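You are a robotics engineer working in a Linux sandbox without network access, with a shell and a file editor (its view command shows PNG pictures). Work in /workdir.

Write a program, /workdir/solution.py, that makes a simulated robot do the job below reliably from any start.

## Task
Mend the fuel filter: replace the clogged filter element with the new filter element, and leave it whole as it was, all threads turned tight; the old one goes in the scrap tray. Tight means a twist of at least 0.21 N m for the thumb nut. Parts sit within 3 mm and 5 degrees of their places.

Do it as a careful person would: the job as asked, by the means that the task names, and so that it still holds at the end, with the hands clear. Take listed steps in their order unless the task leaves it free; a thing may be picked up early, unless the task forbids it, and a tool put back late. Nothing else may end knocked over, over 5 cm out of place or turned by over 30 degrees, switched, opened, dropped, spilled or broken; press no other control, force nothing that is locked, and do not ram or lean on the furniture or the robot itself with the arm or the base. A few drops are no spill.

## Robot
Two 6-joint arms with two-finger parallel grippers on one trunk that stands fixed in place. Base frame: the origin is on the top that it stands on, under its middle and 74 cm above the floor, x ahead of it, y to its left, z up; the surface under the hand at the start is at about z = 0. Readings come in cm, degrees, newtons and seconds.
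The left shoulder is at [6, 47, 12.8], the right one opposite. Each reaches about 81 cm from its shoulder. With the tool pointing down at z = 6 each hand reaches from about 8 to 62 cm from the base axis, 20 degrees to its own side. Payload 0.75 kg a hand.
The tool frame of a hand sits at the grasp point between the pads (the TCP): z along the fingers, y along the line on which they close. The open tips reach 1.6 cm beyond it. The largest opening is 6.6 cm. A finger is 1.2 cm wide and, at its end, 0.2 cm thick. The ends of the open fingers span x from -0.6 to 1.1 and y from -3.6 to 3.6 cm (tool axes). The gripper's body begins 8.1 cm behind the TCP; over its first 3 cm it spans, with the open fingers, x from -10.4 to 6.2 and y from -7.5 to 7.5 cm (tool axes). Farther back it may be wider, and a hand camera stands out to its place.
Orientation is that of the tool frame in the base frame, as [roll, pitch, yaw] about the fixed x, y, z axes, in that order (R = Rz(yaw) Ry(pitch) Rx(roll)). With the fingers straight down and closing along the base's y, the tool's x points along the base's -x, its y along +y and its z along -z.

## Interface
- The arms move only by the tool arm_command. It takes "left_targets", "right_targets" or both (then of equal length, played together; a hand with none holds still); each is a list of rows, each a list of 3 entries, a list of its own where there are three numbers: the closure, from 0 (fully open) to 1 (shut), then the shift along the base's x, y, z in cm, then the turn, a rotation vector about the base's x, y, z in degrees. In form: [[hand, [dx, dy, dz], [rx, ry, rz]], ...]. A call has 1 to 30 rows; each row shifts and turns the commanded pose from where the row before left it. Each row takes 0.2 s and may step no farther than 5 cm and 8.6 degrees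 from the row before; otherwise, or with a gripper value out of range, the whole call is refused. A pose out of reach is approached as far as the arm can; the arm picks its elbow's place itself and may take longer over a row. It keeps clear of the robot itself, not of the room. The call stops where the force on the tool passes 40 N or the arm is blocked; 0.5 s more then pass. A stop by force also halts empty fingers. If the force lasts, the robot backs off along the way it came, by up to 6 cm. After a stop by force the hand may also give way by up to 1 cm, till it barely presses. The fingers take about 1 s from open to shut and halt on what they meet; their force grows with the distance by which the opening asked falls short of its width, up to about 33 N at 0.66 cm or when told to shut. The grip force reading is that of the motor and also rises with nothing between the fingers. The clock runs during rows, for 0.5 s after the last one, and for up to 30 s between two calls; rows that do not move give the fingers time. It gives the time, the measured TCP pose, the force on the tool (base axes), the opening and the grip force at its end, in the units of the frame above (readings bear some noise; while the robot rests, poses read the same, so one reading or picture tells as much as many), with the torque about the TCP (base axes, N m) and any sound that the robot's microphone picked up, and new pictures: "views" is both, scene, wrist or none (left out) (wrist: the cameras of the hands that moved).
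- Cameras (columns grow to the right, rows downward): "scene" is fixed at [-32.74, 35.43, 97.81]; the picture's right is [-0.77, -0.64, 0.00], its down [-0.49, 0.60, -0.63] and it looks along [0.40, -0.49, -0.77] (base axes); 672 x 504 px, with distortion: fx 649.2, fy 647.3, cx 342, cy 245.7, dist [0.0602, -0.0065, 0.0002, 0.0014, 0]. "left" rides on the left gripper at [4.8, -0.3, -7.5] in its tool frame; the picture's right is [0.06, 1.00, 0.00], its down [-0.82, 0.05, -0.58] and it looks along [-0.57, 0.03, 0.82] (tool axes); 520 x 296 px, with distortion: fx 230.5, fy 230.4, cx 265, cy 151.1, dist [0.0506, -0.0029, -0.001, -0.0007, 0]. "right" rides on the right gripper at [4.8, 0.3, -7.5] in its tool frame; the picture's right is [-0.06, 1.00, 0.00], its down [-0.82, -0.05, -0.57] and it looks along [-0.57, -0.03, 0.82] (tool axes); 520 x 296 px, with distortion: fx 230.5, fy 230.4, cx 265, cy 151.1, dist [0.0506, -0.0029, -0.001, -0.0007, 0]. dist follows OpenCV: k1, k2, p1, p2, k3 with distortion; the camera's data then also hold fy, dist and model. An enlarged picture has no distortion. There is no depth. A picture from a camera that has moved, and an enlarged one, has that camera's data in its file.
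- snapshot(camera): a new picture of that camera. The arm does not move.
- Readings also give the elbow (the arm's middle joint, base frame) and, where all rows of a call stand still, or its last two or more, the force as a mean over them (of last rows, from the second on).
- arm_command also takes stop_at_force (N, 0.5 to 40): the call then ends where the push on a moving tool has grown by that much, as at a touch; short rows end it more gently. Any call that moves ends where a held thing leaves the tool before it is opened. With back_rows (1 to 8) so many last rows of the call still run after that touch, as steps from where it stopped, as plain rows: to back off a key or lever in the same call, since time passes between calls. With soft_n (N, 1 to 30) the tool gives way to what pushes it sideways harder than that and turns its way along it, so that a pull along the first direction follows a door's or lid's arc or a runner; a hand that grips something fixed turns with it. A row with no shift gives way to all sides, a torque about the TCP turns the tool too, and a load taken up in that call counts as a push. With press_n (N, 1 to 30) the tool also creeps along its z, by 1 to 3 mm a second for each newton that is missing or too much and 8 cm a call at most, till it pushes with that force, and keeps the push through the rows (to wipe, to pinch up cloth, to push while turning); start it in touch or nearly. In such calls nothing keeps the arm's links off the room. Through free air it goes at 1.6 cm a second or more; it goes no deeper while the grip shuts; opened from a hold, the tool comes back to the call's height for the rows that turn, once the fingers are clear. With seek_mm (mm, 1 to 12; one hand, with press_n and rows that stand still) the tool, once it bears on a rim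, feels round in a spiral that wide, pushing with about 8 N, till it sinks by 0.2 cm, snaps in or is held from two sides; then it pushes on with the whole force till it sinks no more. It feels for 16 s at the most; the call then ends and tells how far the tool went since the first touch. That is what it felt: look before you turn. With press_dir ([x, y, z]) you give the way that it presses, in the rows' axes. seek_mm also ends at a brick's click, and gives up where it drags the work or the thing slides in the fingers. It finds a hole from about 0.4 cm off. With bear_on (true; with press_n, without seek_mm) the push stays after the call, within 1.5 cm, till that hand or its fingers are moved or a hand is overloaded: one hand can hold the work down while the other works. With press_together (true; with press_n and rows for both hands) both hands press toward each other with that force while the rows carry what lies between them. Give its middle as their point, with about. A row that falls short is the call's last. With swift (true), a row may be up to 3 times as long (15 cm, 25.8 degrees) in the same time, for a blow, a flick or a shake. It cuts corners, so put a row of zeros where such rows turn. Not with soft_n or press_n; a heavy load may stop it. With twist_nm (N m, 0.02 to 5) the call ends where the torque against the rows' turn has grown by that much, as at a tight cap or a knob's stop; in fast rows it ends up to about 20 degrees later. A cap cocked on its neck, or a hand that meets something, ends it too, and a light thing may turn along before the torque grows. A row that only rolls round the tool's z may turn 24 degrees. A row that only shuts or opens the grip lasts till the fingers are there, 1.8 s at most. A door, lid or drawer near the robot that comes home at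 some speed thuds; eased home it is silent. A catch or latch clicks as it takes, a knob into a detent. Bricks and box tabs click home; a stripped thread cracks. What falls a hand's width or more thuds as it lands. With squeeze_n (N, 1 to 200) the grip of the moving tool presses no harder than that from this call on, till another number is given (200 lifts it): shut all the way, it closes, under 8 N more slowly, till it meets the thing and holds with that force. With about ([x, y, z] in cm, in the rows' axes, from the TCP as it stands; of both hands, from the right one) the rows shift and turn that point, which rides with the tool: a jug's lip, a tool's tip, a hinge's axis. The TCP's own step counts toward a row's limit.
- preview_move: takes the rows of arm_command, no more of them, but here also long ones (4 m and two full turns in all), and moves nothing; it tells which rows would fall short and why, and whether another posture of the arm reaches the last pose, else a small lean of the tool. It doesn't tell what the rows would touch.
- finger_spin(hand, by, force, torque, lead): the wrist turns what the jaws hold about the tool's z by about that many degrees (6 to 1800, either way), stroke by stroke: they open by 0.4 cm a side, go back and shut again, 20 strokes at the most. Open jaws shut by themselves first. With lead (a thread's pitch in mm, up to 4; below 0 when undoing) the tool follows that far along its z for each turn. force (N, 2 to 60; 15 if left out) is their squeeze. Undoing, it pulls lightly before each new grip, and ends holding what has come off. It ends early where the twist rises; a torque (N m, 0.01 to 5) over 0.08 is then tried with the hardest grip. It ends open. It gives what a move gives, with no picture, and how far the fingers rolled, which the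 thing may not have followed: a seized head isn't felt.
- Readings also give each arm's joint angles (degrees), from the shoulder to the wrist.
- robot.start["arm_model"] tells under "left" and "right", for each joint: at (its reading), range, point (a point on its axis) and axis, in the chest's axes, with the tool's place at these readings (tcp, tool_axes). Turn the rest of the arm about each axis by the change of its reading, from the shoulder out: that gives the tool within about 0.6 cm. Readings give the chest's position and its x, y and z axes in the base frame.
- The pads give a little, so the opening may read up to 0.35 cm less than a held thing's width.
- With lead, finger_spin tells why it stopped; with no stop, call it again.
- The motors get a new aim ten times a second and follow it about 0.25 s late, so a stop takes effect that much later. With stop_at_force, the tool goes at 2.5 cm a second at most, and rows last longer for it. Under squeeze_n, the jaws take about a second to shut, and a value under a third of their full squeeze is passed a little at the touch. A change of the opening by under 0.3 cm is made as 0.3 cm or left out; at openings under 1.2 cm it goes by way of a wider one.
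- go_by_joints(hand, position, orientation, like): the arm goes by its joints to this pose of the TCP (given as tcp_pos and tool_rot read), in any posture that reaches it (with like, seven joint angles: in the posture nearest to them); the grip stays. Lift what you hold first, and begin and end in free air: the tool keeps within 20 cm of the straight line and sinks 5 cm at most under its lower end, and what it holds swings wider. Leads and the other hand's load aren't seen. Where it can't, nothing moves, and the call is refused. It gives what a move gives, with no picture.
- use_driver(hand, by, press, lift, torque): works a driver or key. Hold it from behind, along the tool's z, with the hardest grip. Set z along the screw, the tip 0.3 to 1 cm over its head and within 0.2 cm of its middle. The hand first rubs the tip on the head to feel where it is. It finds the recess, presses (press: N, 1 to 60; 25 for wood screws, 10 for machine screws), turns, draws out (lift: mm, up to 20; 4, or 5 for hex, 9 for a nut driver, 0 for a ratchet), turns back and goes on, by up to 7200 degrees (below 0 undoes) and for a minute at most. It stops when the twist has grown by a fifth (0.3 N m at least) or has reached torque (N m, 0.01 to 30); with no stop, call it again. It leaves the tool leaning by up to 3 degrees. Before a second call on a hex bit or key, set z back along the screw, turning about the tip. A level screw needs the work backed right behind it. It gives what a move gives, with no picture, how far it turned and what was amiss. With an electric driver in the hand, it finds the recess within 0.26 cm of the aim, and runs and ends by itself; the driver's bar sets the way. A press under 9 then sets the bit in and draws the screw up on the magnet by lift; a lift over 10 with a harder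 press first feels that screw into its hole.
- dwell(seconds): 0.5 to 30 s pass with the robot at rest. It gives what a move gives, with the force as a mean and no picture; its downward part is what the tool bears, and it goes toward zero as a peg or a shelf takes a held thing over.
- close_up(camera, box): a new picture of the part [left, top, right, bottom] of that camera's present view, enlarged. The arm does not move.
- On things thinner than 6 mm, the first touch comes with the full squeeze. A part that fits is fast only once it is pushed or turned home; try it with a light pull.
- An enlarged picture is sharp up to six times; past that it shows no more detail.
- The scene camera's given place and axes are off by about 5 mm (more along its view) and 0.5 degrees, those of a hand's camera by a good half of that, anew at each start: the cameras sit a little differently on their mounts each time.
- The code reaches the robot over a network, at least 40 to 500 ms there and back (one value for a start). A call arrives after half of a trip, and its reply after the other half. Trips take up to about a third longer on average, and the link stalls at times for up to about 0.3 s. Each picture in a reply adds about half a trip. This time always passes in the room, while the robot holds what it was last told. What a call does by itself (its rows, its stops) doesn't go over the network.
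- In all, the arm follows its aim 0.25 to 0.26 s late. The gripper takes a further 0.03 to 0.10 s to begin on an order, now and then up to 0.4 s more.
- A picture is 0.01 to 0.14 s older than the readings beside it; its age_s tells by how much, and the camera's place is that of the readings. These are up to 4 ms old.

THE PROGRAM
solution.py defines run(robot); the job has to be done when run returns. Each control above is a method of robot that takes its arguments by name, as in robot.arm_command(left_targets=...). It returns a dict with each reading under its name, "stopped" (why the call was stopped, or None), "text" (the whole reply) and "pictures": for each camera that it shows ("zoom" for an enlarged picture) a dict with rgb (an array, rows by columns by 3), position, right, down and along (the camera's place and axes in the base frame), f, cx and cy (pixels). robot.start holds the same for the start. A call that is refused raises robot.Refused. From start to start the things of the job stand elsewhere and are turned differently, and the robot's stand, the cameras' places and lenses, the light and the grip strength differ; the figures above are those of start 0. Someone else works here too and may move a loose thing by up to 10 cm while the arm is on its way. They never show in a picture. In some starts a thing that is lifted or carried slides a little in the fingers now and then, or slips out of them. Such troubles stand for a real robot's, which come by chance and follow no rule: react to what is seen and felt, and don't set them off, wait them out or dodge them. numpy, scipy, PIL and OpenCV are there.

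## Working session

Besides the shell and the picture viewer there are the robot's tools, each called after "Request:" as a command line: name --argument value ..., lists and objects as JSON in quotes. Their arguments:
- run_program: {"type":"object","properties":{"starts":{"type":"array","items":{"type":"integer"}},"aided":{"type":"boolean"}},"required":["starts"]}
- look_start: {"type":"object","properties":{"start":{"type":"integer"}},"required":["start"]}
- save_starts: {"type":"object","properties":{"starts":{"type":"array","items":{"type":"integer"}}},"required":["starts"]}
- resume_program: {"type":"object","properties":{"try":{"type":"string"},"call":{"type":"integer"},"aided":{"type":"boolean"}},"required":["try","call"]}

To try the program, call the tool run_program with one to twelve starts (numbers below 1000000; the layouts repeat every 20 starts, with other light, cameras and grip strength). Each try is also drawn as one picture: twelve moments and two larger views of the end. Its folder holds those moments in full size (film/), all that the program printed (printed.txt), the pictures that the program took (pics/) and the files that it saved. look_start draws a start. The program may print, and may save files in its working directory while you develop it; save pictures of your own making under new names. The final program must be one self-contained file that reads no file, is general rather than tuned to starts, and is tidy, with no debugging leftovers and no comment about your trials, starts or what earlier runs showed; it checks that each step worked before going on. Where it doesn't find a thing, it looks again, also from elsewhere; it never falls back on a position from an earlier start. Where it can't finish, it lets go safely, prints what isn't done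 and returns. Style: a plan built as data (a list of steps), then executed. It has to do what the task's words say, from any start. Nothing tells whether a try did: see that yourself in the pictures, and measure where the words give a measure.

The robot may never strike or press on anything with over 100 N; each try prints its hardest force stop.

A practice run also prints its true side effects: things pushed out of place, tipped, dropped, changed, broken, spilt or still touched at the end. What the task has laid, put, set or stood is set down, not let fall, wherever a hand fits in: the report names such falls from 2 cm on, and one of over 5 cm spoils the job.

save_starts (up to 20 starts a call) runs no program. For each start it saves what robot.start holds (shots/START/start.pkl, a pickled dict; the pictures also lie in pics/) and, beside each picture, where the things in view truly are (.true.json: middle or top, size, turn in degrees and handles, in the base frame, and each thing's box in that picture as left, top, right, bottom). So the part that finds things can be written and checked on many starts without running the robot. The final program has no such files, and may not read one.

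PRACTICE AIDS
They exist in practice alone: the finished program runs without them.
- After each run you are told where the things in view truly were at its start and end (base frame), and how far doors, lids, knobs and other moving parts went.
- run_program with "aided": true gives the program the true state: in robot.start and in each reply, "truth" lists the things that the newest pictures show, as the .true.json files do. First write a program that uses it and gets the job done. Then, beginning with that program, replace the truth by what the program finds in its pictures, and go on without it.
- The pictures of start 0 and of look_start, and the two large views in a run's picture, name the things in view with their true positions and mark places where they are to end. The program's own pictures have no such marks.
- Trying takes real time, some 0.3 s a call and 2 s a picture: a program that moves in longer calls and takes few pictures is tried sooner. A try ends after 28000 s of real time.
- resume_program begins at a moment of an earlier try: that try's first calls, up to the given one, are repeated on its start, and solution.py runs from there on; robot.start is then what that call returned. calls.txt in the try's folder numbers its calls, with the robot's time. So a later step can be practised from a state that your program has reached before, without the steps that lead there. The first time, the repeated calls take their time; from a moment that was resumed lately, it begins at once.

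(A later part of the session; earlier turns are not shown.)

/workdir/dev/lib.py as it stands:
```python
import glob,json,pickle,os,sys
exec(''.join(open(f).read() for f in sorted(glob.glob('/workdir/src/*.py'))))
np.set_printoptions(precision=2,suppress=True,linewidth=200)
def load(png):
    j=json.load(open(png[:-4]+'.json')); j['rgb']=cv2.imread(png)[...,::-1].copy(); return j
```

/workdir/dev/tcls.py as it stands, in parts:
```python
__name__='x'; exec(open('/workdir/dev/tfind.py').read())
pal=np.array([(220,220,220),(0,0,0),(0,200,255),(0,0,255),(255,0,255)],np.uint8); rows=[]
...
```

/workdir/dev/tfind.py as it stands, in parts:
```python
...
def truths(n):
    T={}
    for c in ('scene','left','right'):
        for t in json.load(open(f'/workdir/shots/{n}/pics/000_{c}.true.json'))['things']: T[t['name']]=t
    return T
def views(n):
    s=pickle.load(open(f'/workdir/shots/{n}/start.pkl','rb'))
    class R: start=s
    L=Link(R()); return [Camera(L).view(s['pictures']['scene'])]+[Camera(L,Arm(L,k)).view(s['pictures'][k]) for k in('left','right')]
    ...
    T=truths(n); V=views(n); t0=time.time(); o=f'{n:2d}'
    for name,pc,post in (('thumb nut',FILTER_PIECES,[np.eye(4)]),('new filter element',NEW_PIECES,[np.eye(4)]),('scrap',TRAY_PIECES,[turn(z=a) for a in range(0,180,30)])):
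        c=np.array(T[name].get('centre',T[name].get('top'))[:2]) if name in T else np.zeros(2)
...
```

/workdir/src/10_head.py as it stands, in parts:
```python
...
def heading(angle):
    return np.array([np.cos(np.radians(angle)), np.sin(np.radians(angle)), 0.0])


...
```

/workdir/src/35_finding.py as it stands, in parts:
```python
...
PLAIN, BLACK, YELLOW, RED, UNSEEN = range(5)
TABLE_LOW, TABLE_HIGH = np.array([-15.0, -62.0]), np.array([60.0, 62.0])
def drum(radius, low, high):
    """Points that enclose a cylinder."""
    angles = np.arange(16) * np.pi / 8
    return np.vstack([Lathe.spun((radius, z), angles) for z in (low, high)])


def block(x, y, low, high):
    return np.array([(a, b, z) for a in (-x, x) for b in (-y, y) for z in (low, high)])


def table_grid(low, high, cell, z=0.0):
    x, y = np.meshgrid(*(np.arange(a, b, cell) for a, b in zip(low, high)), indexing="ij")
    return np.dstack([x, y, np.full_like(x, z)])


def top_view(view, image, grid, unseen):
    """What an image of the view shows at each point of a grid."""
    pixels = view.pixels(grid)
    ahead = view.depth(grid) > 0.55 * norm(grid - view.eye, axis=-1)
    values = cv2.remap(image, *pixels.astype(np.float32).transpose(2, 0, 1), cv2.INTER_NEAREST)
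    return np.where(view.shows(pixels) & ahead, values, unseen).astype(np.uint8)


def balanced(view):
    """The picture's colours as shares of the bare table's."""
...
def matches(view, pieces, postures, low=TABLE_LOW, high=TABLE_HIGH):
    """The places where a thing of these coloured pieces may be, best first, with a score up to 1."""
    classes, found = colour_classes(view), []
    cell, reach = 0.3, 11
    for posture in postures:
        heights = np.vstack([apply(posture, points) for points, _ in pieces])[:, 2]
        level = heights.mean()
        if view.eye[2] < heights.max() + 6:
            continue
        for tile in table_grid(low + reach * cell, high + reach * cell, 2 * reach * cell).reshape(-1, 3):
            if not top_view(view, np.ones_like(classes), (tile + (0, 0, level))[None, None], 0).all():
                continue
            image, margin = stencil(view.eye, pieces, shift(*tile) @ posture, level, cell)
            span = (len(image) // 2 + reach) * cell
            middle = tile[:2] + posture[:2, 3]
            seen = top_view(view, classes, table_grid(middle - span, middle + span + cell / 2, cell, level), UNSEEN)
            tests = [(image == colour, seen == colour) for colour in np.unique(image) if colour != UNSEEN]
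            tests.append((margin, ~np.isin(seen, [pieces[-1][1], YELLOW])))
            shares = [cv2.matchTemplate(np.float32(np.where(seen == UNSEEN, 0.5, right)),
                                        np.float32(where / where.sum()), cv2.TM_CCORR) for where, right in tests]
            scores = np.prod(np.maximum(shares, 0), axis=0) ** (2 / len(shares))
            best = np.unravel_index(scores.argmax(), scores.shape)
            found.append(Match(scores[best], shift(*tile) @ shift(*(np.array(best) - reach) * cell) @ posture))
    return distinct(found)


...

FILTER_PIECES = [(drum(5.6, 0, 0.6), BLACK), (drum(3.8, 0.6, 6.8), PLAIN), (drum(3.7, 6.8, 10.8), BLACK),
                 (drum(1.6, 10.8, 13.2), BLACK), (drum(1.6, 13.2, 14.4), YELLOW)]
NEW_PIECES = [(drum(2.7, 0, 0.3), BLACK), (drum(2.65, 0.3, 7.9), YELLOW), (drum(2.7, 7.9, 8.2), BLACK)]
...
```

View /workdir/pics/m.png

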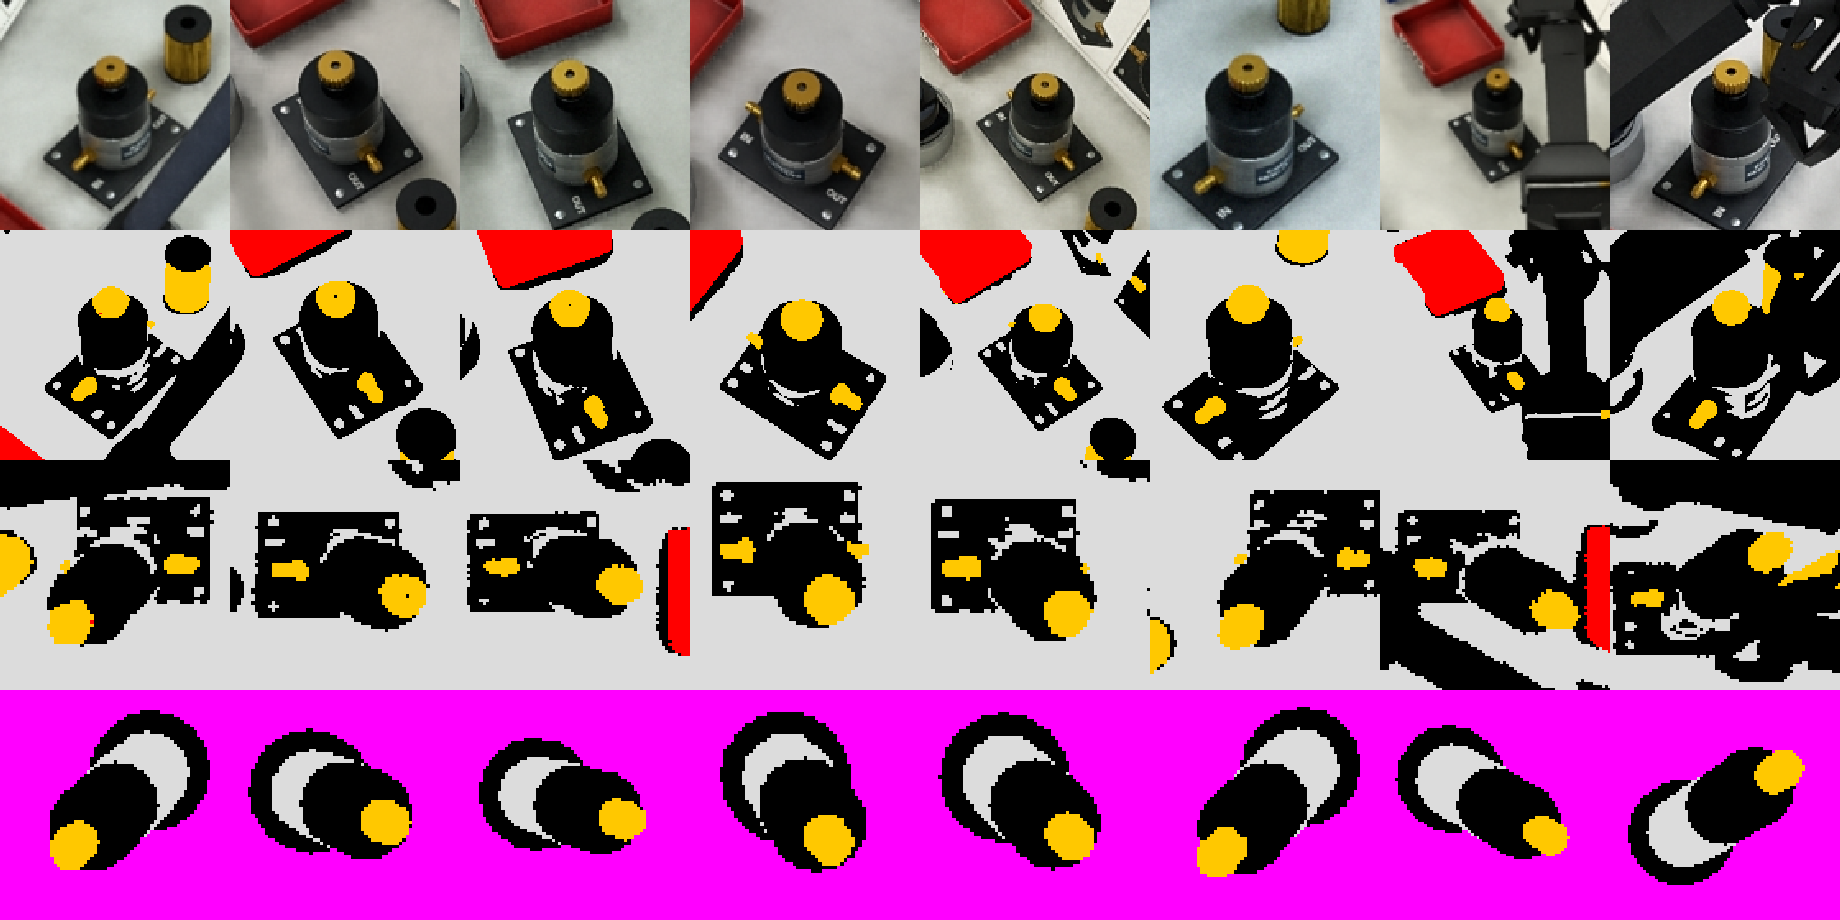

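```bash
cd /workdir && python3 - <<'E'
p='src/35_finding.py'
s=open(p).read()
s=s.replace("FILTER_PIECES = [(drum(5.6, 0, 0.6), BLACK), (drum(3.8, 0.6, 6.8), PLAIN), (drum(3.7, 6.8, 10.8), BLACK),\n                 (drum(1.6, 10.8, 13.2), BLACK),","FILTER_PIECES = [(block(6.5, 5, 0, 0.6), BLACK), (drum(3.7, 0.6, 10.8), BLACK),\n                 (drum(1.6, 10.8, 13.2), BLACK),")
s=s.replace("~np.isin(seen, [pieces[-1][1], YELLOW])","~np.isin(seen, [colour for _, colour in pieces])")
s=s.replace("seen == UNSEEN, 0.5, right","seen == UNSEEN, 0.4, right")
open(p,'w').write(s)
E
sed -i "s/('thumb nut',FILTER_PIECES,\[np.eye(4)\])/('thumb nut',FILTER_PIECES,[turn(z=a) for a in range(0,180,30)])/" dev/tfind.py
export OMP_NUM_THREADS=1; (python3 dev/tfind.py $(seq 0 19) > /tmp/a.txt & python3 dev/tfind.py $(seq 20 39) > /tmp/b.txt; wait); cat /tmp/a.txt /tmp/b.txt | cut -c1-98
```

```text
 0 | 0.61(0.6)/0.40 ---------/0.21 ---------/0.23 | 0.78(1.4)/0.25 ---------/0.22 ---------/0.24 |
 1 | 0.73(1.4)/0.38 0.39(1.2)/0.23 0.48(1.6)/0.23 | 0.65(2.0)/0.27 0.21(1.8)/0.28 0.88(0.9)/0.30 |
 2 | 0.72(0.7)/0.31 0.35(1.0)/0.23 0.56(1.4)/0.20 | 0.84(0.6)/0.26 0.21(1.3)/0.22 0.86(1.6)/0.28 |
 3 | 0.74(0.3)/0.26 ---------/0.22 ---------/0.34 | 0.78(0.4)/0.29 ---------/0.21 ---------/0.45 |
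 4 | 0.73(0.2)/0.26 0.42(0.1)/0.21 ---------/0.21 | 0.80(0.3)/0.30 ---------/0.26 ---------/0.21 |
 5 | 0.74(1.0)/0.39 ---------/0.20 ---------/0.24 | 0.78(1.6)/0.29 ---------/0.21 ---------/0.30 |
 6 | 0.77(0.4)/0.34 0.45(0.9)/0.21 0.58(0.6)/---- | 0.85(0.8)/0.28 ---------/0.26 0.67(0.8)/0.31 |
 7 | 0.60(0.3)/0.49 ---------/0.21 ---------/0.27 | 0.51(0.8)/0.27 ---------/0.20 ---------/0.33 |
 8 | 0.69(1.6)/0.28 ---------/0.21 ---------/0.29 | 0.82(1.2)/0.29 ---------/0.22 ---------/0.34 |
 9 | 0.72(0.8)/0.30 ---------/0.23 0.31(1.1)/0.21 | 0.77(1.0)/0.27 ---------/0.21 ---------/0.28 |
10 | 0.66(1.7)/0.32 0.23(1.8)/0.21 0.54(0.5)/0.22 | 0.82(0.5)/0.26 ---------/0.23 0.79(0.8)/0.29 |
11 | 0.71(1.3)/0.30 ---------/0.24 0.50(1.6)/0.22 | 0.36(1.3)/0.29 0.62(3.0)/0.35 0.82(1.8)/0.30 |
12 | 0.75(0.4)/0.25 0.56(2.4)/0.21 0.43(2.0)/---- | 0.83(0.5)/0.26 ---------/0.24 ---------/0.29 |
13 | 0.72(1.9)/0.23 ---------/0.23 ---------/0.24 | 0.85(2.4)/0.30 ---------/---- ---------/0.22 |
14 | 0.71(0.3)/0.24 ---------/0.21 ---------/0.26 | 0.71(0.5)/0.28 ---------/0.22 ---------/0.21 |
15 | 0.75(1.3)/0.29 ---------/0.21 ---------/0.34 | 0.82(1.1)/0.22 ---------/0.21 ---------/0.26 |
16 | 0.74(0.5)/0.26 ---------/0.23 ---------/0.21 | 0.85(0.5)/0.25 ---------/---- ---------/---- |
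17 | 0.79(1.6)/0.25 ---------/0.21 0.68(2.7)/0.22 | 0.81(1.8)/0.27 ---------/0.21 ---------/0.25 |
18 | 0.71(1.3)/0.29 ---------/0.21 ---------/0.24 | 0.84(1.7)/0.25 ---------/0.21 ---------/0.27 |
19 | 0.66(1.5)/0.25 ---------/0.20 ---------/0.21 | ---------/0.22 ---------/0.21 ---------/0.21 |
20 | 0.79(1.4)/0.26 ---------/0.21 ---------/0.26 | 0.74(1.4)/0.25 ---------/---- ---------/0.20 |
21 | 0.78(0.5)/0.26 ---------/0.22 0.45(1.8)/0.24 | 0.83(0.2)/0.26 ---------/0.21 0.88(0.9)/0.33 |
22 | 0.81(1.8)/0.36 0.41(1.0)/0.22 ---------/---- | 0.83(1.7)/0.29 ---------/0.27 0.27(1.6)/0.21 |
23 | 0.68(1.0)/0.51 ---------/0.22 0.46(0.7)/0.29 | 0.69(1.3)/0.30 ---------/0.22 ---------/0.39 |
24 | 0.69(0.1)/0.24 0.40(1.2)/0.21 ---------/0.22 | 0.81(0.0)/0.31 ---------/0.25 ---------/0.21 |
25 | 0.77(1.7)/0.23 ---------/0.21 ---------/0.25 | 0.78(1.6)/0.25 ---------/0.21 ---------/0.31 |
26 | 0.72(0.5)/0.46 ---------/0.23 ---------/0.20 | 0.77(0.2)/0.28 ---------/0.29 ---------/0.21 |
27 | 0.80(0.3)/0.27 ---------/0.21 ---------/0.30 | 0.27(0.2)/0.26 ---------/0.22 ---------/0.30 |
28 | 0.71(0.6)/0.24 ---------/0.20 ---------/0.25 | 0.80(1.0)/0.25 ---------/0.22 ---------/0.25 |
29 | 0.72(1.3)/0.22 ---------/0.21 ---------/0.21 | 0.78(1.7)/0.24 ---------/---- ---------/0.27 |
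30 | 0.74(1.0)/0.24 0.23(3.5)/0.23 ---------/0.21 | 0.83(0.8)/0.26 ---------/0.23 ---------/0.21 |
31 | 0.79(1.7)/0.34 0.51(1.6)/0.28 0.45(1.0)/0.24 | 0.79(1.6)/0.23 0.60(2.8)/0.28 0.78(1.5)/0.34 |
32 | 0.73(1.4)/0.30 ---------/0.26 0.42(2.1)/---- | 0.86(1.2)/0.25 ---------/0.21 ---------/0.28 |
33 | 0.81(0.6)/0.27 ---------/0.21 ---------/0.27 | 0.80(0.4)/0.25 ---------/0.22 ---------/0.32 |
34 | 0.66(2.6)/0.24 ---------/0.21 ---------/0.26 | 0.69(2.7)/0.26 ---------/0.22 ---------/0.29 |
35 | 0.54(0.2)/0.45 ---------/0.22 ---------/0.29 | 0.56(0.9)/0.29 ---------/---- ---------/0.26 |
36 | 0.79(0.6)/0.25 ---------/0.23 ---------/0.27 | 0.78(0.5)/0.29 ---------/---- ---------/0.22 |
37 | 0.73(0.4)/0.22 ---------/0.21 0.54(1.9)/0.22 | 0.77(0.7)/0.26 ---------/---- ---------/0.26 |
38 | 0.69(1.4)/0.33 ---------/0.20 ---------/0.27 | 0.75(1.1)/0.25 ---------/0.21 ---------/---- |
39 | 0.63(0.8)/0.27 ---------/0.21 ---------/0.22 | 0.79(0.7)/0.26 ---------/---- ---------/0.21 |
```

```bash
cd /workdir && cat >> src/35_finding.py <<'E'


class Table:
    """Where the pictures have shown bare table."""

    CELL = 0.5

    def __init__(self):
        self.grid = table_grid(TABLE_LOW, TABLE_HIGH, self.CELL)
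        self.bare = np.zeros(self.grid.shape[:2], np.uint8)

    def add(self, view):
        colour = balanced(view)
        light = colour.mean(2) + 0.01
        relief = cv2.morphologyEx(light, cv2.MORPH_GRADIENT, np.ones((3, 3)))
        even = (light > 0.5) & (np.ptp(colour, axis=2) < 0.13 * light) & (relief < 0.09 * light)
        seen = top_view(view, cv2.erode(np.uint8(even), np.ones((3, 3))), self.grid, 0)
        self.bare |= cv2.morphologyEx(seen, cv2.MORPH_OPEN, cv2.getStructuringElement(cv2.MORPH_ELLIPSE, (11, 11)))

    def room(self, points):
        """How far each point is from the bare table's border; below 0 outside it."""
        inside, outside = (cv2.distanceTransform(cells, cv2.DIST_L2, 5) for cells in (self.bare, 1 - self.bare))
        index = ((np.asarray(points)[..., :2] - TABLE_LOW) / self.CELL).round().astype(int)
        index = np.clip(index, 0, np.array(self.bare.shape) - 1)
        return (inside - outside)[index[..., 0], index[..., 1]] * self.CELL
E
cat > dev/tbare.py <<'E'
__name__='x'; exec(open('/workdir/dev/tfind.py').read())
ims=[]
for n in map(int,sys.argv[1:]):
    T=truths(n); V=views(n); t=Table(); im=np.zeros((*t.bare.shape,3),np.uint8)
    for k,v in enumerate(V):
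        t=Table(); t.add(v); im[...,k]=t.bare*200
    im=np.ascontiguousarray(im); P=lambda p:tuple(((np.array(p[:2])-TABLE_LOW)*2)[::-1].round().astype(int).tolist())
    for k,t in T.items():
        c=np.array(t.get('centre',t.get('top'))[:2]); sz=np.array(t['size'][:2])/2
        pts=[c+heading(t['yaw'])[:2]*a*sz[0]+heading(t['yaw']+90)[:2]*b*sz[1] for a,b in((1,1),(1,-1),(-1,-1),(-1,1))]
        cv2.polylines(im,[np.array([P(p) for p in pts])],True,(255,255,255),1)
    im=cv2.resize(im[::-1,::-1],None,fx=1.5,fy=1.5); cv2.putText(im,str(n),(3,15),0,.6,(0,255,255)); ims.append(cv2.copyMakeBorder(im,1,1,1,1,0,value=(90,90,90)))
cv2.imwrite('/workdir/pics/m.png',np.vstack([np.hstack(ims[i:i+5]) for i in range(0,len(ims),5)]))
for n in range(20):
    a,b=truths(n),truths(n+20); print(n,[(k,a[k].get('centre'),b[k].get('centre')) for k in a if k in b and a[k].get('centre')!=b[k].get('centre')])
E
python3 dev/tbare.py $(seq 20 39)
```

```text
0 []
1 [('leaflet', [59.1, -1.4, 13.3], [59.1, -1.5, 13.3])]
2 []
3 []
4 []
5 []
6 []
7 []
8 []
9 []
10 []
11 []
12 [('new filter element', [22.3, -18.3, 4.1], [22.3, -18.2, 4.1]), ('leaflet', [54.0, 6.6, 13.3], [54.0, 6.7, 13.3])]
13 []
14 []
15 []
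16 []
17 []
18 []
19 []
```

View /workdir/pics/m.png

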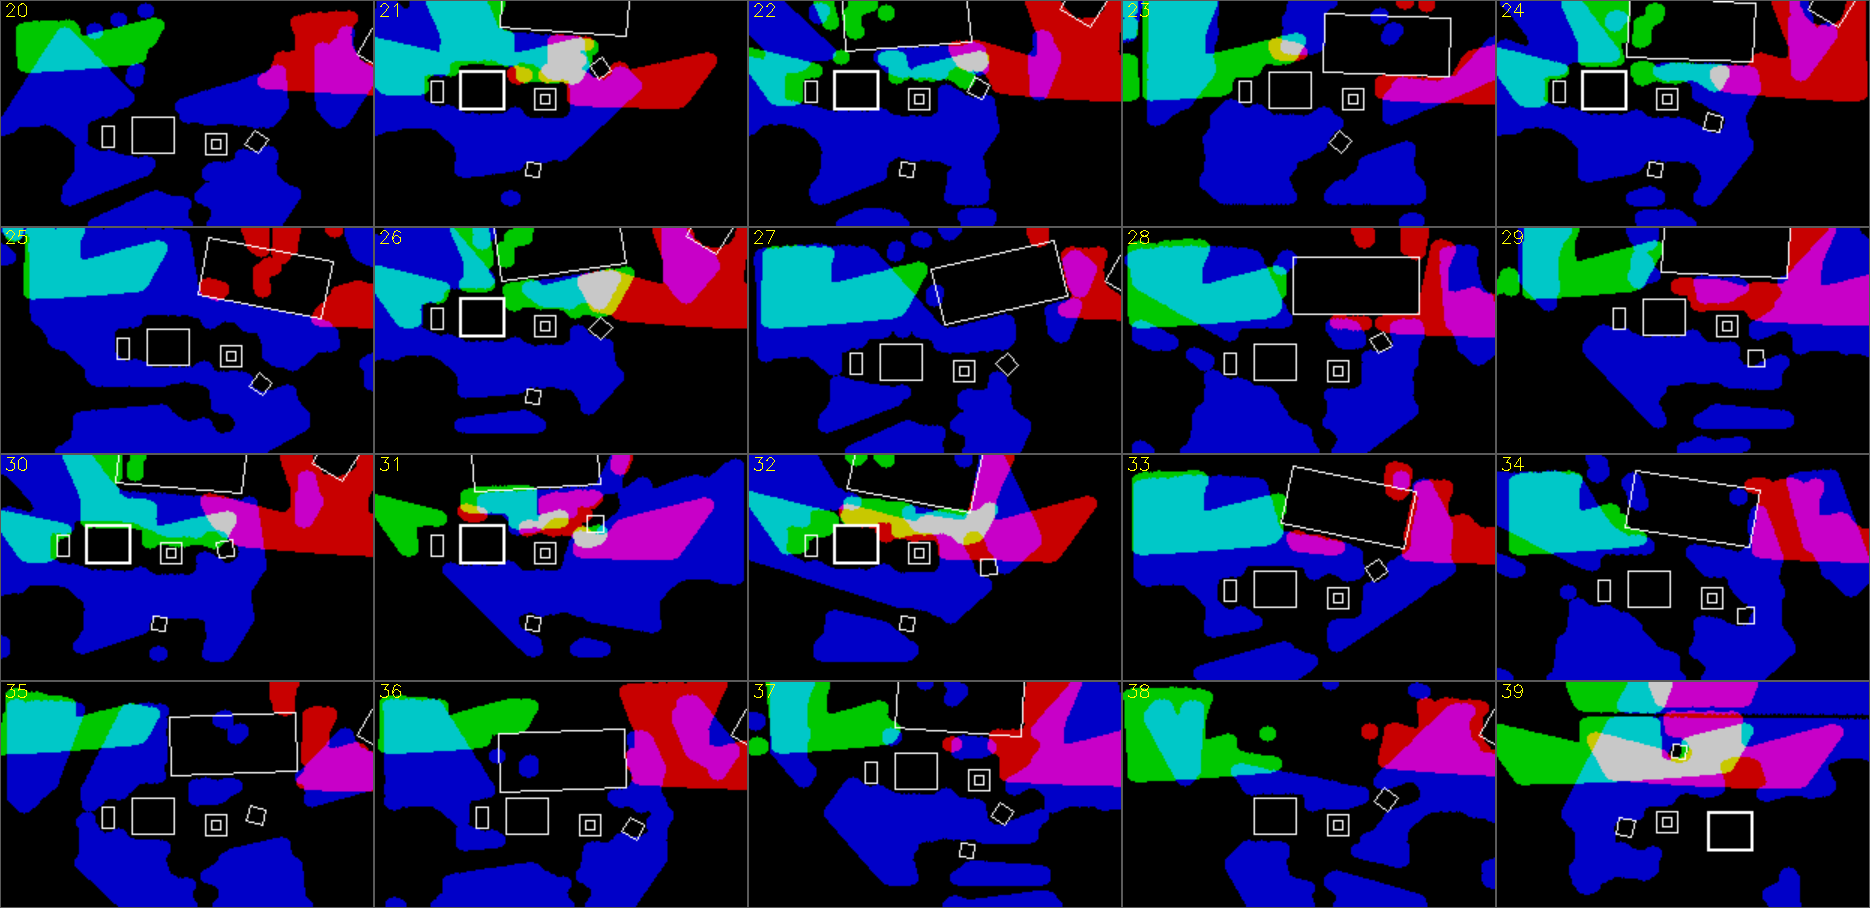

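```bash
cd /workdir && ls . src dev runs && cat build.sh && cat src/10_head.py src/20_shapes.py src/30_vision.py
```

```text
.:
__pycache__
build.sh
dev
mont.py
pics
runs
shots
solution.py
src
start0

dev:
__pycache__
cal.py
dbg.py
err.py
exp1.py
exp2.py
exp3.py
exp4.py
exp5.py
exp6.py
exp7.py
exp8.py
exp9.py
geo.pkl
geo.py
geo2.py
lay.py
lib.py
lib0.py
plot.py
res9.py
t1.py
tbare.py
tcls.py
tfind.py
trk.py

runs:
002_start1
003_start15
004_start0
005_start10
006_start9
007_start10
008_start10
009_start9
010_start9
011_start9
012_start9
013_start9
014_start9
015_start9
016_start0
016_start5
017_start9
018_start9
019_start9
020_start9
021_start9
022_start9

src:
10_head.py
20_shapes.py
30_vision.py
35_finding.py
40_arm.py
45_eyes.py
cd /workdir; cat src/*.py dev/dbg.py "$@" > solution.py; python3 -m py_compile solution.py
"""Replace the element of a fuel filter: nut off, cover off, elements swapped, cover on, nut tight.

Lengths are in cm and angles in degrees. Poses are 4 x 4 matrices in the base frame.
"""
from collections import namedtuple

import cv2
import numpy as np
from numpy.linalg import inv, norm
from scipy.optimize import least_squares
from scipy.spatial.transform import Rotation


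class Trouble(Exception):
    """A step did not work out, but may be tried again."""


# ---------------------------------------------------------------- geometry

def unit(v):
    return v / (norm(v, axis=-1, keepdims=True) + 1e-12)


def frame(rotation=None, place=(0, 0, 0)):
    pose = np.eye(4)
    pose[:3, 3] = place
    if rotation is not None:
        pose[:3, :3] = rotation
    return pose


def shift(x=0.0, y=0.0, z=0.0):
    return frame(place=(x, y, z))


def turn(x=0.0, y=0.0, z=0.0):
    return frame(cv2.Rodrigues(np.radians(np.array([x, y, z], float)))[0])


def from_vector(v):
    """The pose with this shift and rotation vector."""
    return shift(*v[:3]) @ turn(*v[3:])


def to_vector(pose):
    return np.r_[pose[:3, 3], Rotation.from_matrix(pose[:3, :3]).as_rotvec(degrees=True)]


def change(a, b):
    """The shift and the turn, both in base axes, that lead from pose a to pose b."""
    return to_vector(frame(b[:3, :3] @ a[:3, :3].T, b[:3, 3] - a[:3, 3]))


def changed(pose, v):
    return frame(turn(*v[3:])[:3, :3] @ pose[:3, :3], pose[:3, 3] + v[:3])


def apply(pose, points):
    return np.asarray(points, float) @ pose[:3, :3].T + pose[:3, 3]


def axes_frame(axes, place):
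    u, _, vt = np.linalg.svd(np.array(axes, float).T)
    return frame(u @ vt, place)


def bearing(v):
    return np.degrees(np.arctan2(v[1], v[0]))


def heading(angle):
    return np.array([np.cos(np.radians(angle)), np.sin(np.radians(angle)), 0.0])


def wrap(angle):
    return (angle + 180) % 360 - 180


def lean(pose):
    """The angle between the pose's z and the upright."""
    return np.degrees(np.arccos(np.clip(pose[2, 2], -1, 1)))


def swing(a, b):
    """The least rotation that takes direction a to direction b."""
    return frame(Rotation.align_vectors([b], [a])[0].as_matrix())


def hand_pose(place, yaw, tilt=0.0):
    """Fingers down, the camera looking toward yaw, the tips raised that way by tilt."""
    return shift(*place) @ turn(z=yaw) @ turn(y=180 - tilt)


# ---------------------------------------------------------------- shapes

# What an edge looks like, going from inside a shape to outside it.
DARK, BRASS, BRIGHT, EITHER = range(4)
# An edge point is a row: place (3), tangent (3), outward direction (3), tone.


class Lathe:
    """A turned shape. Its profile runs from the top's middle outward and down.

    Each corner is (radius, height, tone of the outline from there on, tone of the ring there).
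    """

    def __init__(self, *corners):
        self.corners = np.array([corner[:2] for corner in corners], float)
        self.outlines = [corner[2] for corner in corners]
        self.rings = [corner[3] if len(corner) > 3 else None for corner in corners]
        self.sides = np.diff(self.corners, axis=0)
        self.normals = unit(np.c_[-self.sides[:, 1], self.sides[:, 0]])
        self.radius, self.height = self.corners.max(0)

    @staticmethod
    def spun(profile, angles):
        """(radial, axial) pairs as vectors at these angles round the axis."""
        profile = np.broadcast_to(profile, (len(angles), 2))
        return np.c_[profile[:, 0] * np.cos(angles), profile[:, 0] * np.sin(angles), profile[:, 1]]

    def edges(self, eye):
        rows = []
        for k in range(1, len(self.sides)):
            count = max(20, int(38 * np.sqrt(self.corners[k, 0])))
            angles = (np.arange(count) + 0.5) * 2 * np.pi / count
            points = self.spun(self.corners[k], angles)
            before, after = (((eye - points) * self.spun(n, angles)).sum(1) > 0 for n in self.normals[k - 1:k + 1])
            if self.rings[k] is not None:
                tone, shown = self.rings[k], before | after
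                outward = -unit(np.where(after[:, None], self.sides[k], self.sides[k - 1]))
            elif self.outlines[k] is not None and self.normals[k - 1] @ self.sides[k] < 0:
                tone, shown, outward = self.outlines[k], before != after, self.normals[k - 1] + self.normals[k]
            else:
                continue
            tangents = self.spun((1, 0), angles + np.pi / 2)
            rows.append(np.c_[points, tangents, self.spun(outward, angles), np.full(count, tone)][shown])
        for corner, side, normal, tone in zip(self.corners, self.sides, self.normals, self.outlines):
            if tone is None or normal[0] < 0.3 or norm(side) < 0.25:
                continue
            graze = (corner[0] - normal[1] * (eye[2] - corner[1]) / normal[0]) / (norm(eye[:2]) + 1e-6)
            if abs(graze) < 0.97:
                count = max(1, int(norm(side) / 0.35))
                along = corner + np.outer((np.arange(count) + 0.5) / count, side)
                for sign in (1, -1):
                    angles = np.full(count, np.arctan2(eye[1], eye[0]) + sign * np.arccos(graze))
                    rows.append(np.c_[self.spun(along, angles), self.spun(unit(side), angles),
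                                      self.spun(normal, angles), np.full(count, tone)])
        return np.vstack(rows)

    def hides(self, eye, points):
        length = norm(eye - points, axis=1)
        (x, y, z), (dx, dy, dz) = points.T, unit(eye - points).T
        hidden = np.zeros(len(points), bool)
        for (r0, z0), (r1, z1) in zip(self.corners[:-1], self.corners[1:]):
            if z0 == z1:
                t = (z0 - z) / (dz + 1e-12)
                radius = np.hypot(x + t * dx, y + t * dy)
                hidden |= (t > 0.06) & (t < length) & (radius >= min(r0, r1)) & (radius <= max(r0, r1))
                continue
            slope = (r1 - r0) / (z1 - z0)
            radius = r0 + slope * (z - z0)
            a = dx * dx + dy * dy - (slope * dz) ** 2 + 1e-12
            b = x * dx + y * dy - radius * slope * dz
            square = b * b - a * (x * x + y * y - radius * radius)
            for sign in (1, -1):
                t = (-b + sign * np.sqrt(np.maximum(square, 0))) / a
                within = (z + t * dz >= min(z0, z1)) & (z + t * dz <= max(z0, z1))
                hidden |= (square > 1e-6) & (t > 0.06) & (t < length) & within
        return hidden


class Flat:
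    """A shape given by fixed edges, which hides nothing."""

    def __init__(self, edges):
        self.rows = np.vstack(edges)

    def edges(self, eye):
        return self.rows

    def hides(self, eye, points):
        return np.zeros(len(points), bool)


def straight_edge(a, b, outward, tone, count):
    a, b = np.array(a, float), np.array(b, float)
    points = a + np.outer(np.linspace(0.08, 0.92, count), b - a)
    return np.c_[points, np.tile(np.r_[unit(b - a), outward, tone], (count, 1))]


class Plate(Flat):
    """The filter's black foot with its four bright bolts."""

    HALF = np.array([6.53, 5.03])

    def __init__(self):
        angles = np.arange(12) * np.pi / 6
        outward, tangents = Lathe.spun((1, 0), angles), Lathe.spun((1, 0), angles + np.pi / 2)
        super().__init__([np.c_[(5.45 * a, 3.95 * b, 0.82) + 0.447 * outward, tangents, outward, np.full(12, BRIGHT)]
                          for a in (1, -1) for b in (1, -1)])

    def edges(self, eye):
        rows = [self.rows]
        for outward in np.array([[1, 0], [0, 1], [-1, 0], [0, -1]]):
            middle, half = outward * self.HALF, outward[::-1] * self.HALF
            z = 0.0 if (eye[:2] - middle) @ outward > 0 else 0.62
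            rows.append(straight_edge([*(middle - half), z], [*(middle + half), z], [*outward, 0], DARK, 20))
        return np.vstack(rows)


def finger_edges(width):
    """The outline of both fingertips in the tool frame, as the hand's camera sees it."""
    lines = [((0.6, 0.0, 1.577), (-0.205, 0.0, 1.568), (0, -1, 1)),
             ((-0.205, 0.0, 1.568), (-1.147, 0.265, -0.944), (-1, -1, 0)),
             ((0.808, 0.018, 1.576), (1.219, 0.916, -0.443), (1, 0, 1))]
    gap = np.array([0, width / 2, 0])
    return Flat([straight_edge((a + gap) * side, (b + gap) * side, outward * side, DARK, 14)
                 for a, b, outward in lines for side in np.array([[1, 1, 1], [1, -1, 1]])])


# One finger's bulk in the tool frame, y counted from its pad.
FINGER = np.array([(x * half, y, z) for half, thick, z in ((0.7, 0.25, 1.7), (1.4, 1.2, -1.0), (1.9, 3.2, -4.0))
                   for x in (1, -1) for y in (-0.05, thick)])

NUT = Lathe((0.425, 0, None), (0.425, 1.8, None, BRASS), (1.526, 1.8, BRASS), (1.606, 1.72, BRASS),
            (1.606, 0.58, BRASS), (0.9, 0.58, BRASS), (0.9, 0, BRASS), (0.425, 0, None))
COVER = Lathe((0.6, 3.6, None), (0.6, 5.8, None), (1.5, 5.8, DARK), (1.6, 5.7, DARK), (1.6, 4.02, None),
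              (3.55, 4.02, DARK), (3.7, 3.87, DARK), (3.7, 0, DARK), (3.4, 0, None), (3.4, 3.6, None),
              (0.6, 3.6, None))
ELEMENT = Lathe((0.9, 0, None), (0.9, 8.2, None, BRIGHT), (2.62, 8.2, DARK), (2.7, 8.12, DARK), (2.7, 7.9, DARK),
                (2.6, 7.9, BRASS), (2.6, 0.3, None), (2.7, 0.3, DARK), (2.7, 0, DARK), (0.9, 0, None))
BOWL = Lathe((0, 13.8, None), (0.4, 13.8, None), (0.4, 1.8, None), (3.2, 1.8, None), (3.2, 6.7, None),
             (3.83, 6.7, EITHER), (3.83, 1.1, None, DARK), (3.84, 0.65, None), (0, 0.65, None))
PLATE = Plate()


# ---------------------------------------------------------------- seeing

def given_pose(picture):
    return axes_frame([picture["right"], picture["down"], picture["along"]], picture["position"])


class View:
    """A picture, and the pose of the camera that took it."""

    def __init__(self, picture, pose):
        self.rgb, self.pose = picture["rgb"], pose
        self.size = np.array(self.rgb.shape[1::-1])
        self.focal = picture["f"]
        self.matrix = np.array([[picture["f"], 0, picture["cx"]],
                                [0, picture.get("fy", picture["f"]), picture["cy"]], [0, 0, 1]])
        self.distortion = np.array(picture.get("dist", np.zeros(5)), float)
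        self.colour = cv2.GaussianBlur(self.rgb.astype(np.float32), (0, 0), 0.8)
        self.tones = np.dstack([self.colour.mean(2), self.colour[..., 0] - self.colour[..., 2]])
        self.blind = np.zeros(self.rgb.shape[:2], np.uint8)

    @property
    def eye(self):
        return self.pose[:3, 3]

    def depth(self, points):
        return (np.asarray(points) - self.eye) @ self.pose[:3, 2]

    def pixels(self, points):
        local = (np.asarray(points) - self.eye) @ self.pose[:3, :3]
        x, y = (local[..., k] / np.maximum(local[..., 2], 0.5) for k in (0, 1))
        k1, k2, p1, p2, _ = self.distortion
        r2 = np.minimum(x * x + y * y, 4.0)
        gain = 1 + k1 * r2 + k2 * r2 * r2
        bent = np.stack([x * gain + 2 * p1 * x * y + p2 * (r2 + 2 * x * x),
                         y * gain + p1 * (r2 + 2 * y * y) + 2 * p2 * x * y], -1)
        return bent * self.matrix.diagonal()[:2] + self.matrix[:2, 2]

    def on_level(self, pixels, z):
        """Where the rays through these pixels meet the height z."""
        flat = cv2.undistortPoints(np.array(pixels, float).reshape(-1, 1, 2), self.matrix, self.distortion)[:, 0]
        rays = np.c_[flat, np.ones(len(flat))] @ self.pose[:3, :3].T
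        return self.eye + rays * ((z - self.eye[2]) / np.minimum(rays[:, 2], -1e-3))[:, None]

    def sample(self, image, pixels):
        pixels = np.asarray(pixels, np.float32)
        grid = pixels if pixels.ndim == 3 else pixels[None]
        values = cv2.remap(image, grid[..., 0], grid[..., 1], cv2.INTER_LINEAR, borderMode=cv2.BORDER_REPLICATE)
        return values if pixels.ndim == 3 else values[0]

    def shows(self, pixels):
        inside = ((pixels > 3) & (pixels < self.size - 4)).all(-1)
        return inside & (self.sample(self.blind, pixels) == 0)

    def blank(self, points):
        """Disregard what lies behind the hull of these points."""
        hull = cv2.convexHull(np.clip(self.pixels(points), -1e4, 1e4).round().astype(np.int32))
        cv2.fillConvexPoly(self.blind, hull, 255)


def outline(view, model, pose, others=()):
    """The edge points of a model (shapes, each at its height) that nothing hides from the camera."""
    eye = apply(inv(pose), view.eye)
    rows = np.vstack([shape.edges(eye - (0, 0, z)) + np.r_[0, 0, z, np.zeros(7)] for shape, z in model])
    for shape, place in [(shape, pose @ shift(z=z)) for shape, z in model] + list(others):
        rows = rows[~shape.hides(apply(inv(place), view.eye), apply(inv(place) @ pose, rows[:, :3]))]
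    return rows


def in_picture(view, rows, pose):
    """The pixels of edge points and their outward normals in the picture."""
    pixels, ahead, outside = (view.pixels(apply(pose, rows[:, :3] + 0.01 * step))
                              for step in (0, rows[:, 3:6], rows[:, 6:9]))
    normals = unit(ahead - pixels)[:, ::-1] * (-1, 1)
    return pixels, normals * np.sign(((outside - pixels) * normals).sum(1))[:, None]


def contrast(slopes, tones):
    """How much the changes in brightness and in yellowness speak for an edge of each tone."""
    light, yellow = slopes[..., 0], slopes[..., 1]
    return np.select([tones == DARK, tones == BRIGHT, tones == BRASS], [light, -light, -yellow], abs(light))


def nearest_edges(view, pixels, normals, tones, reach):
    """For each point, how far along its normal the best edge lies, and how clear that is (0 to 1)."""
    steps = np.arange(-reach - 2, reach + 2.01, 0.5)
    line = pixels[:, None] + steps[None, :, None] * normals[:, None]
    across = (normals[:, ::-1] * (-1, 1))[:, None]
    profile = sum(view.sample(view.tones, line + side * across) for side in (-1.5, 0, 1.5)) / 3
    rise, steps = contrast(profile[:, 4:] - profile[:, :-4], tones[:, None]), steps[3:-3]
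    level = np.where(tones[:, None] == BRASS, 30, (profile[:, 5:-1, 0] + profile[:, 1:-5, 0]) / 6 + 8)
    before, middle, after = rise[:, :-2], rise[:, 1:-1], rise[:, 2:]
    clear = np.where((middle >= before) & (middle > after), np.clip(middle / level, 0, 1), 0)
    best = np.arange(len(pixels)), np.argmax(clear * np.exp(-0.5 * (steps / reach) ** 2), 1)
    bend = np.minimum(before[best] - 2 * middle[best] + after[best], -1e-6)
    return steps[best[1]] + 0.25 * np.clip((before[best] - after[best]) / bend, -2, 2), clear[best]


def best_slide(view, rows, pose, span):
    """The slide across the picture, of up to span pixels, that lays an outline best on its edges."""
    stride = max(1.0, span / 22)
    pixels, normals = in_picture(view, rows[::2], pose)
    smooth = cv2.GaussianBlur(view.tones, (0, 0), max(1.0, stride))
    grid = np.arange(-span, span + 0.01, stride)
    slides = np.stack(np.meshgrid(grid, grid), -1).reshape(-1, 2)
    spots = pixels[None] + slides[:, None]
    slopes = view.sample(smooth, spots + stride * normals) - view.sample(smooth, spots - stride * normals)
    votes = np.clip(contrast(slopes, rows[None, ::2, 9]), -10, 25) * view.shows(spots)
    return slides[np.argmax(votes.sum(1) * (1 - 0.15 * (norm(slides, axis=1) / span) ** 2))]


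Fit = namedtuple("Fit", "pose weight support count")


def fit(view, model, pose, freedom, pivot=0.0, search=0.0, reach=0.4, others=()):
    """Lay a model's outline on the picture's edges.

    freedom is how far the pose may be off along and about its own axes, round the point at height pivot.
    search and reach (cm) bound the first slide of the whole outline and each point's look for its edge.
    support is the share of the points in view that end on an edge.
    """
    start = pose = pose @ shift(z=pivot)
    model = [(shape, z - pivot) for shape, z in model]
    scale = view.focal / max(view.depth(pose[:3, 3]), 4.0)
    nothing = Fit(pose @ shift(z=-pivot), np.zeros((6, 6)), 0.0, 0)
    rows = outline(view, model, pose, others)
    if len(rows) < 12:
        return nothing
    if search:
        pose = shift(*view.pose[:3, :2] @ best_slide(view, rows, pose, search * scale) / scale) @ pose
    prior = np.diag(1 / np.array(freedom, float) ** 2)
    nudges = [from_vector(v) for v in np.eye(6) * 1e-3]
    for span in np.geomspace(max(reach * scale, 2.5), 2.0, 6):
        rows = outline(view, model, pose, others)
        if len(rows) >= 12:
            rows = rows[view.shows(view.pixels(apply(pose, rows[:, :3])))]
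        if len(rows) < 12:
            return nothing
        pixels, normals = in_picture(view, rows, pose)
        offsets, clear = nearest_edges(view, pixels, normals, rows[:, 9], span)
        jacobian = np.stack([((view.pixels(apply(pose @ nudge, rows[:, :3])) - pixels) * normals).sum(1) * 1e3
                             for nudge in nudges], 1)
        step, spread = np.zeros(6), max(0.6, span / 4)
        for _ in range(5):
            misses = offsets - jacobian @ step
            weights = np.where(clear > 0.12, clear, 0) / (1 + (misses / spread) ** 2) / (2.5 * spread) ** 2
            weight = jacobian.T @ (weights[:, None] * jacobian)
            step = np.linalg.solve(weight + prior,
                                   jacobian.T @ (weights * offsets) - prior @ to_vector(inv(start) @ pose))
        pose = pose @ from_vector(step)
    good = (clear > 0.15) & (abs(misses) < max(1.0, 0.04 * scale))
    return Fit(pose @ shift(z=-pivot), weight, good.mean(), good.sum())
```

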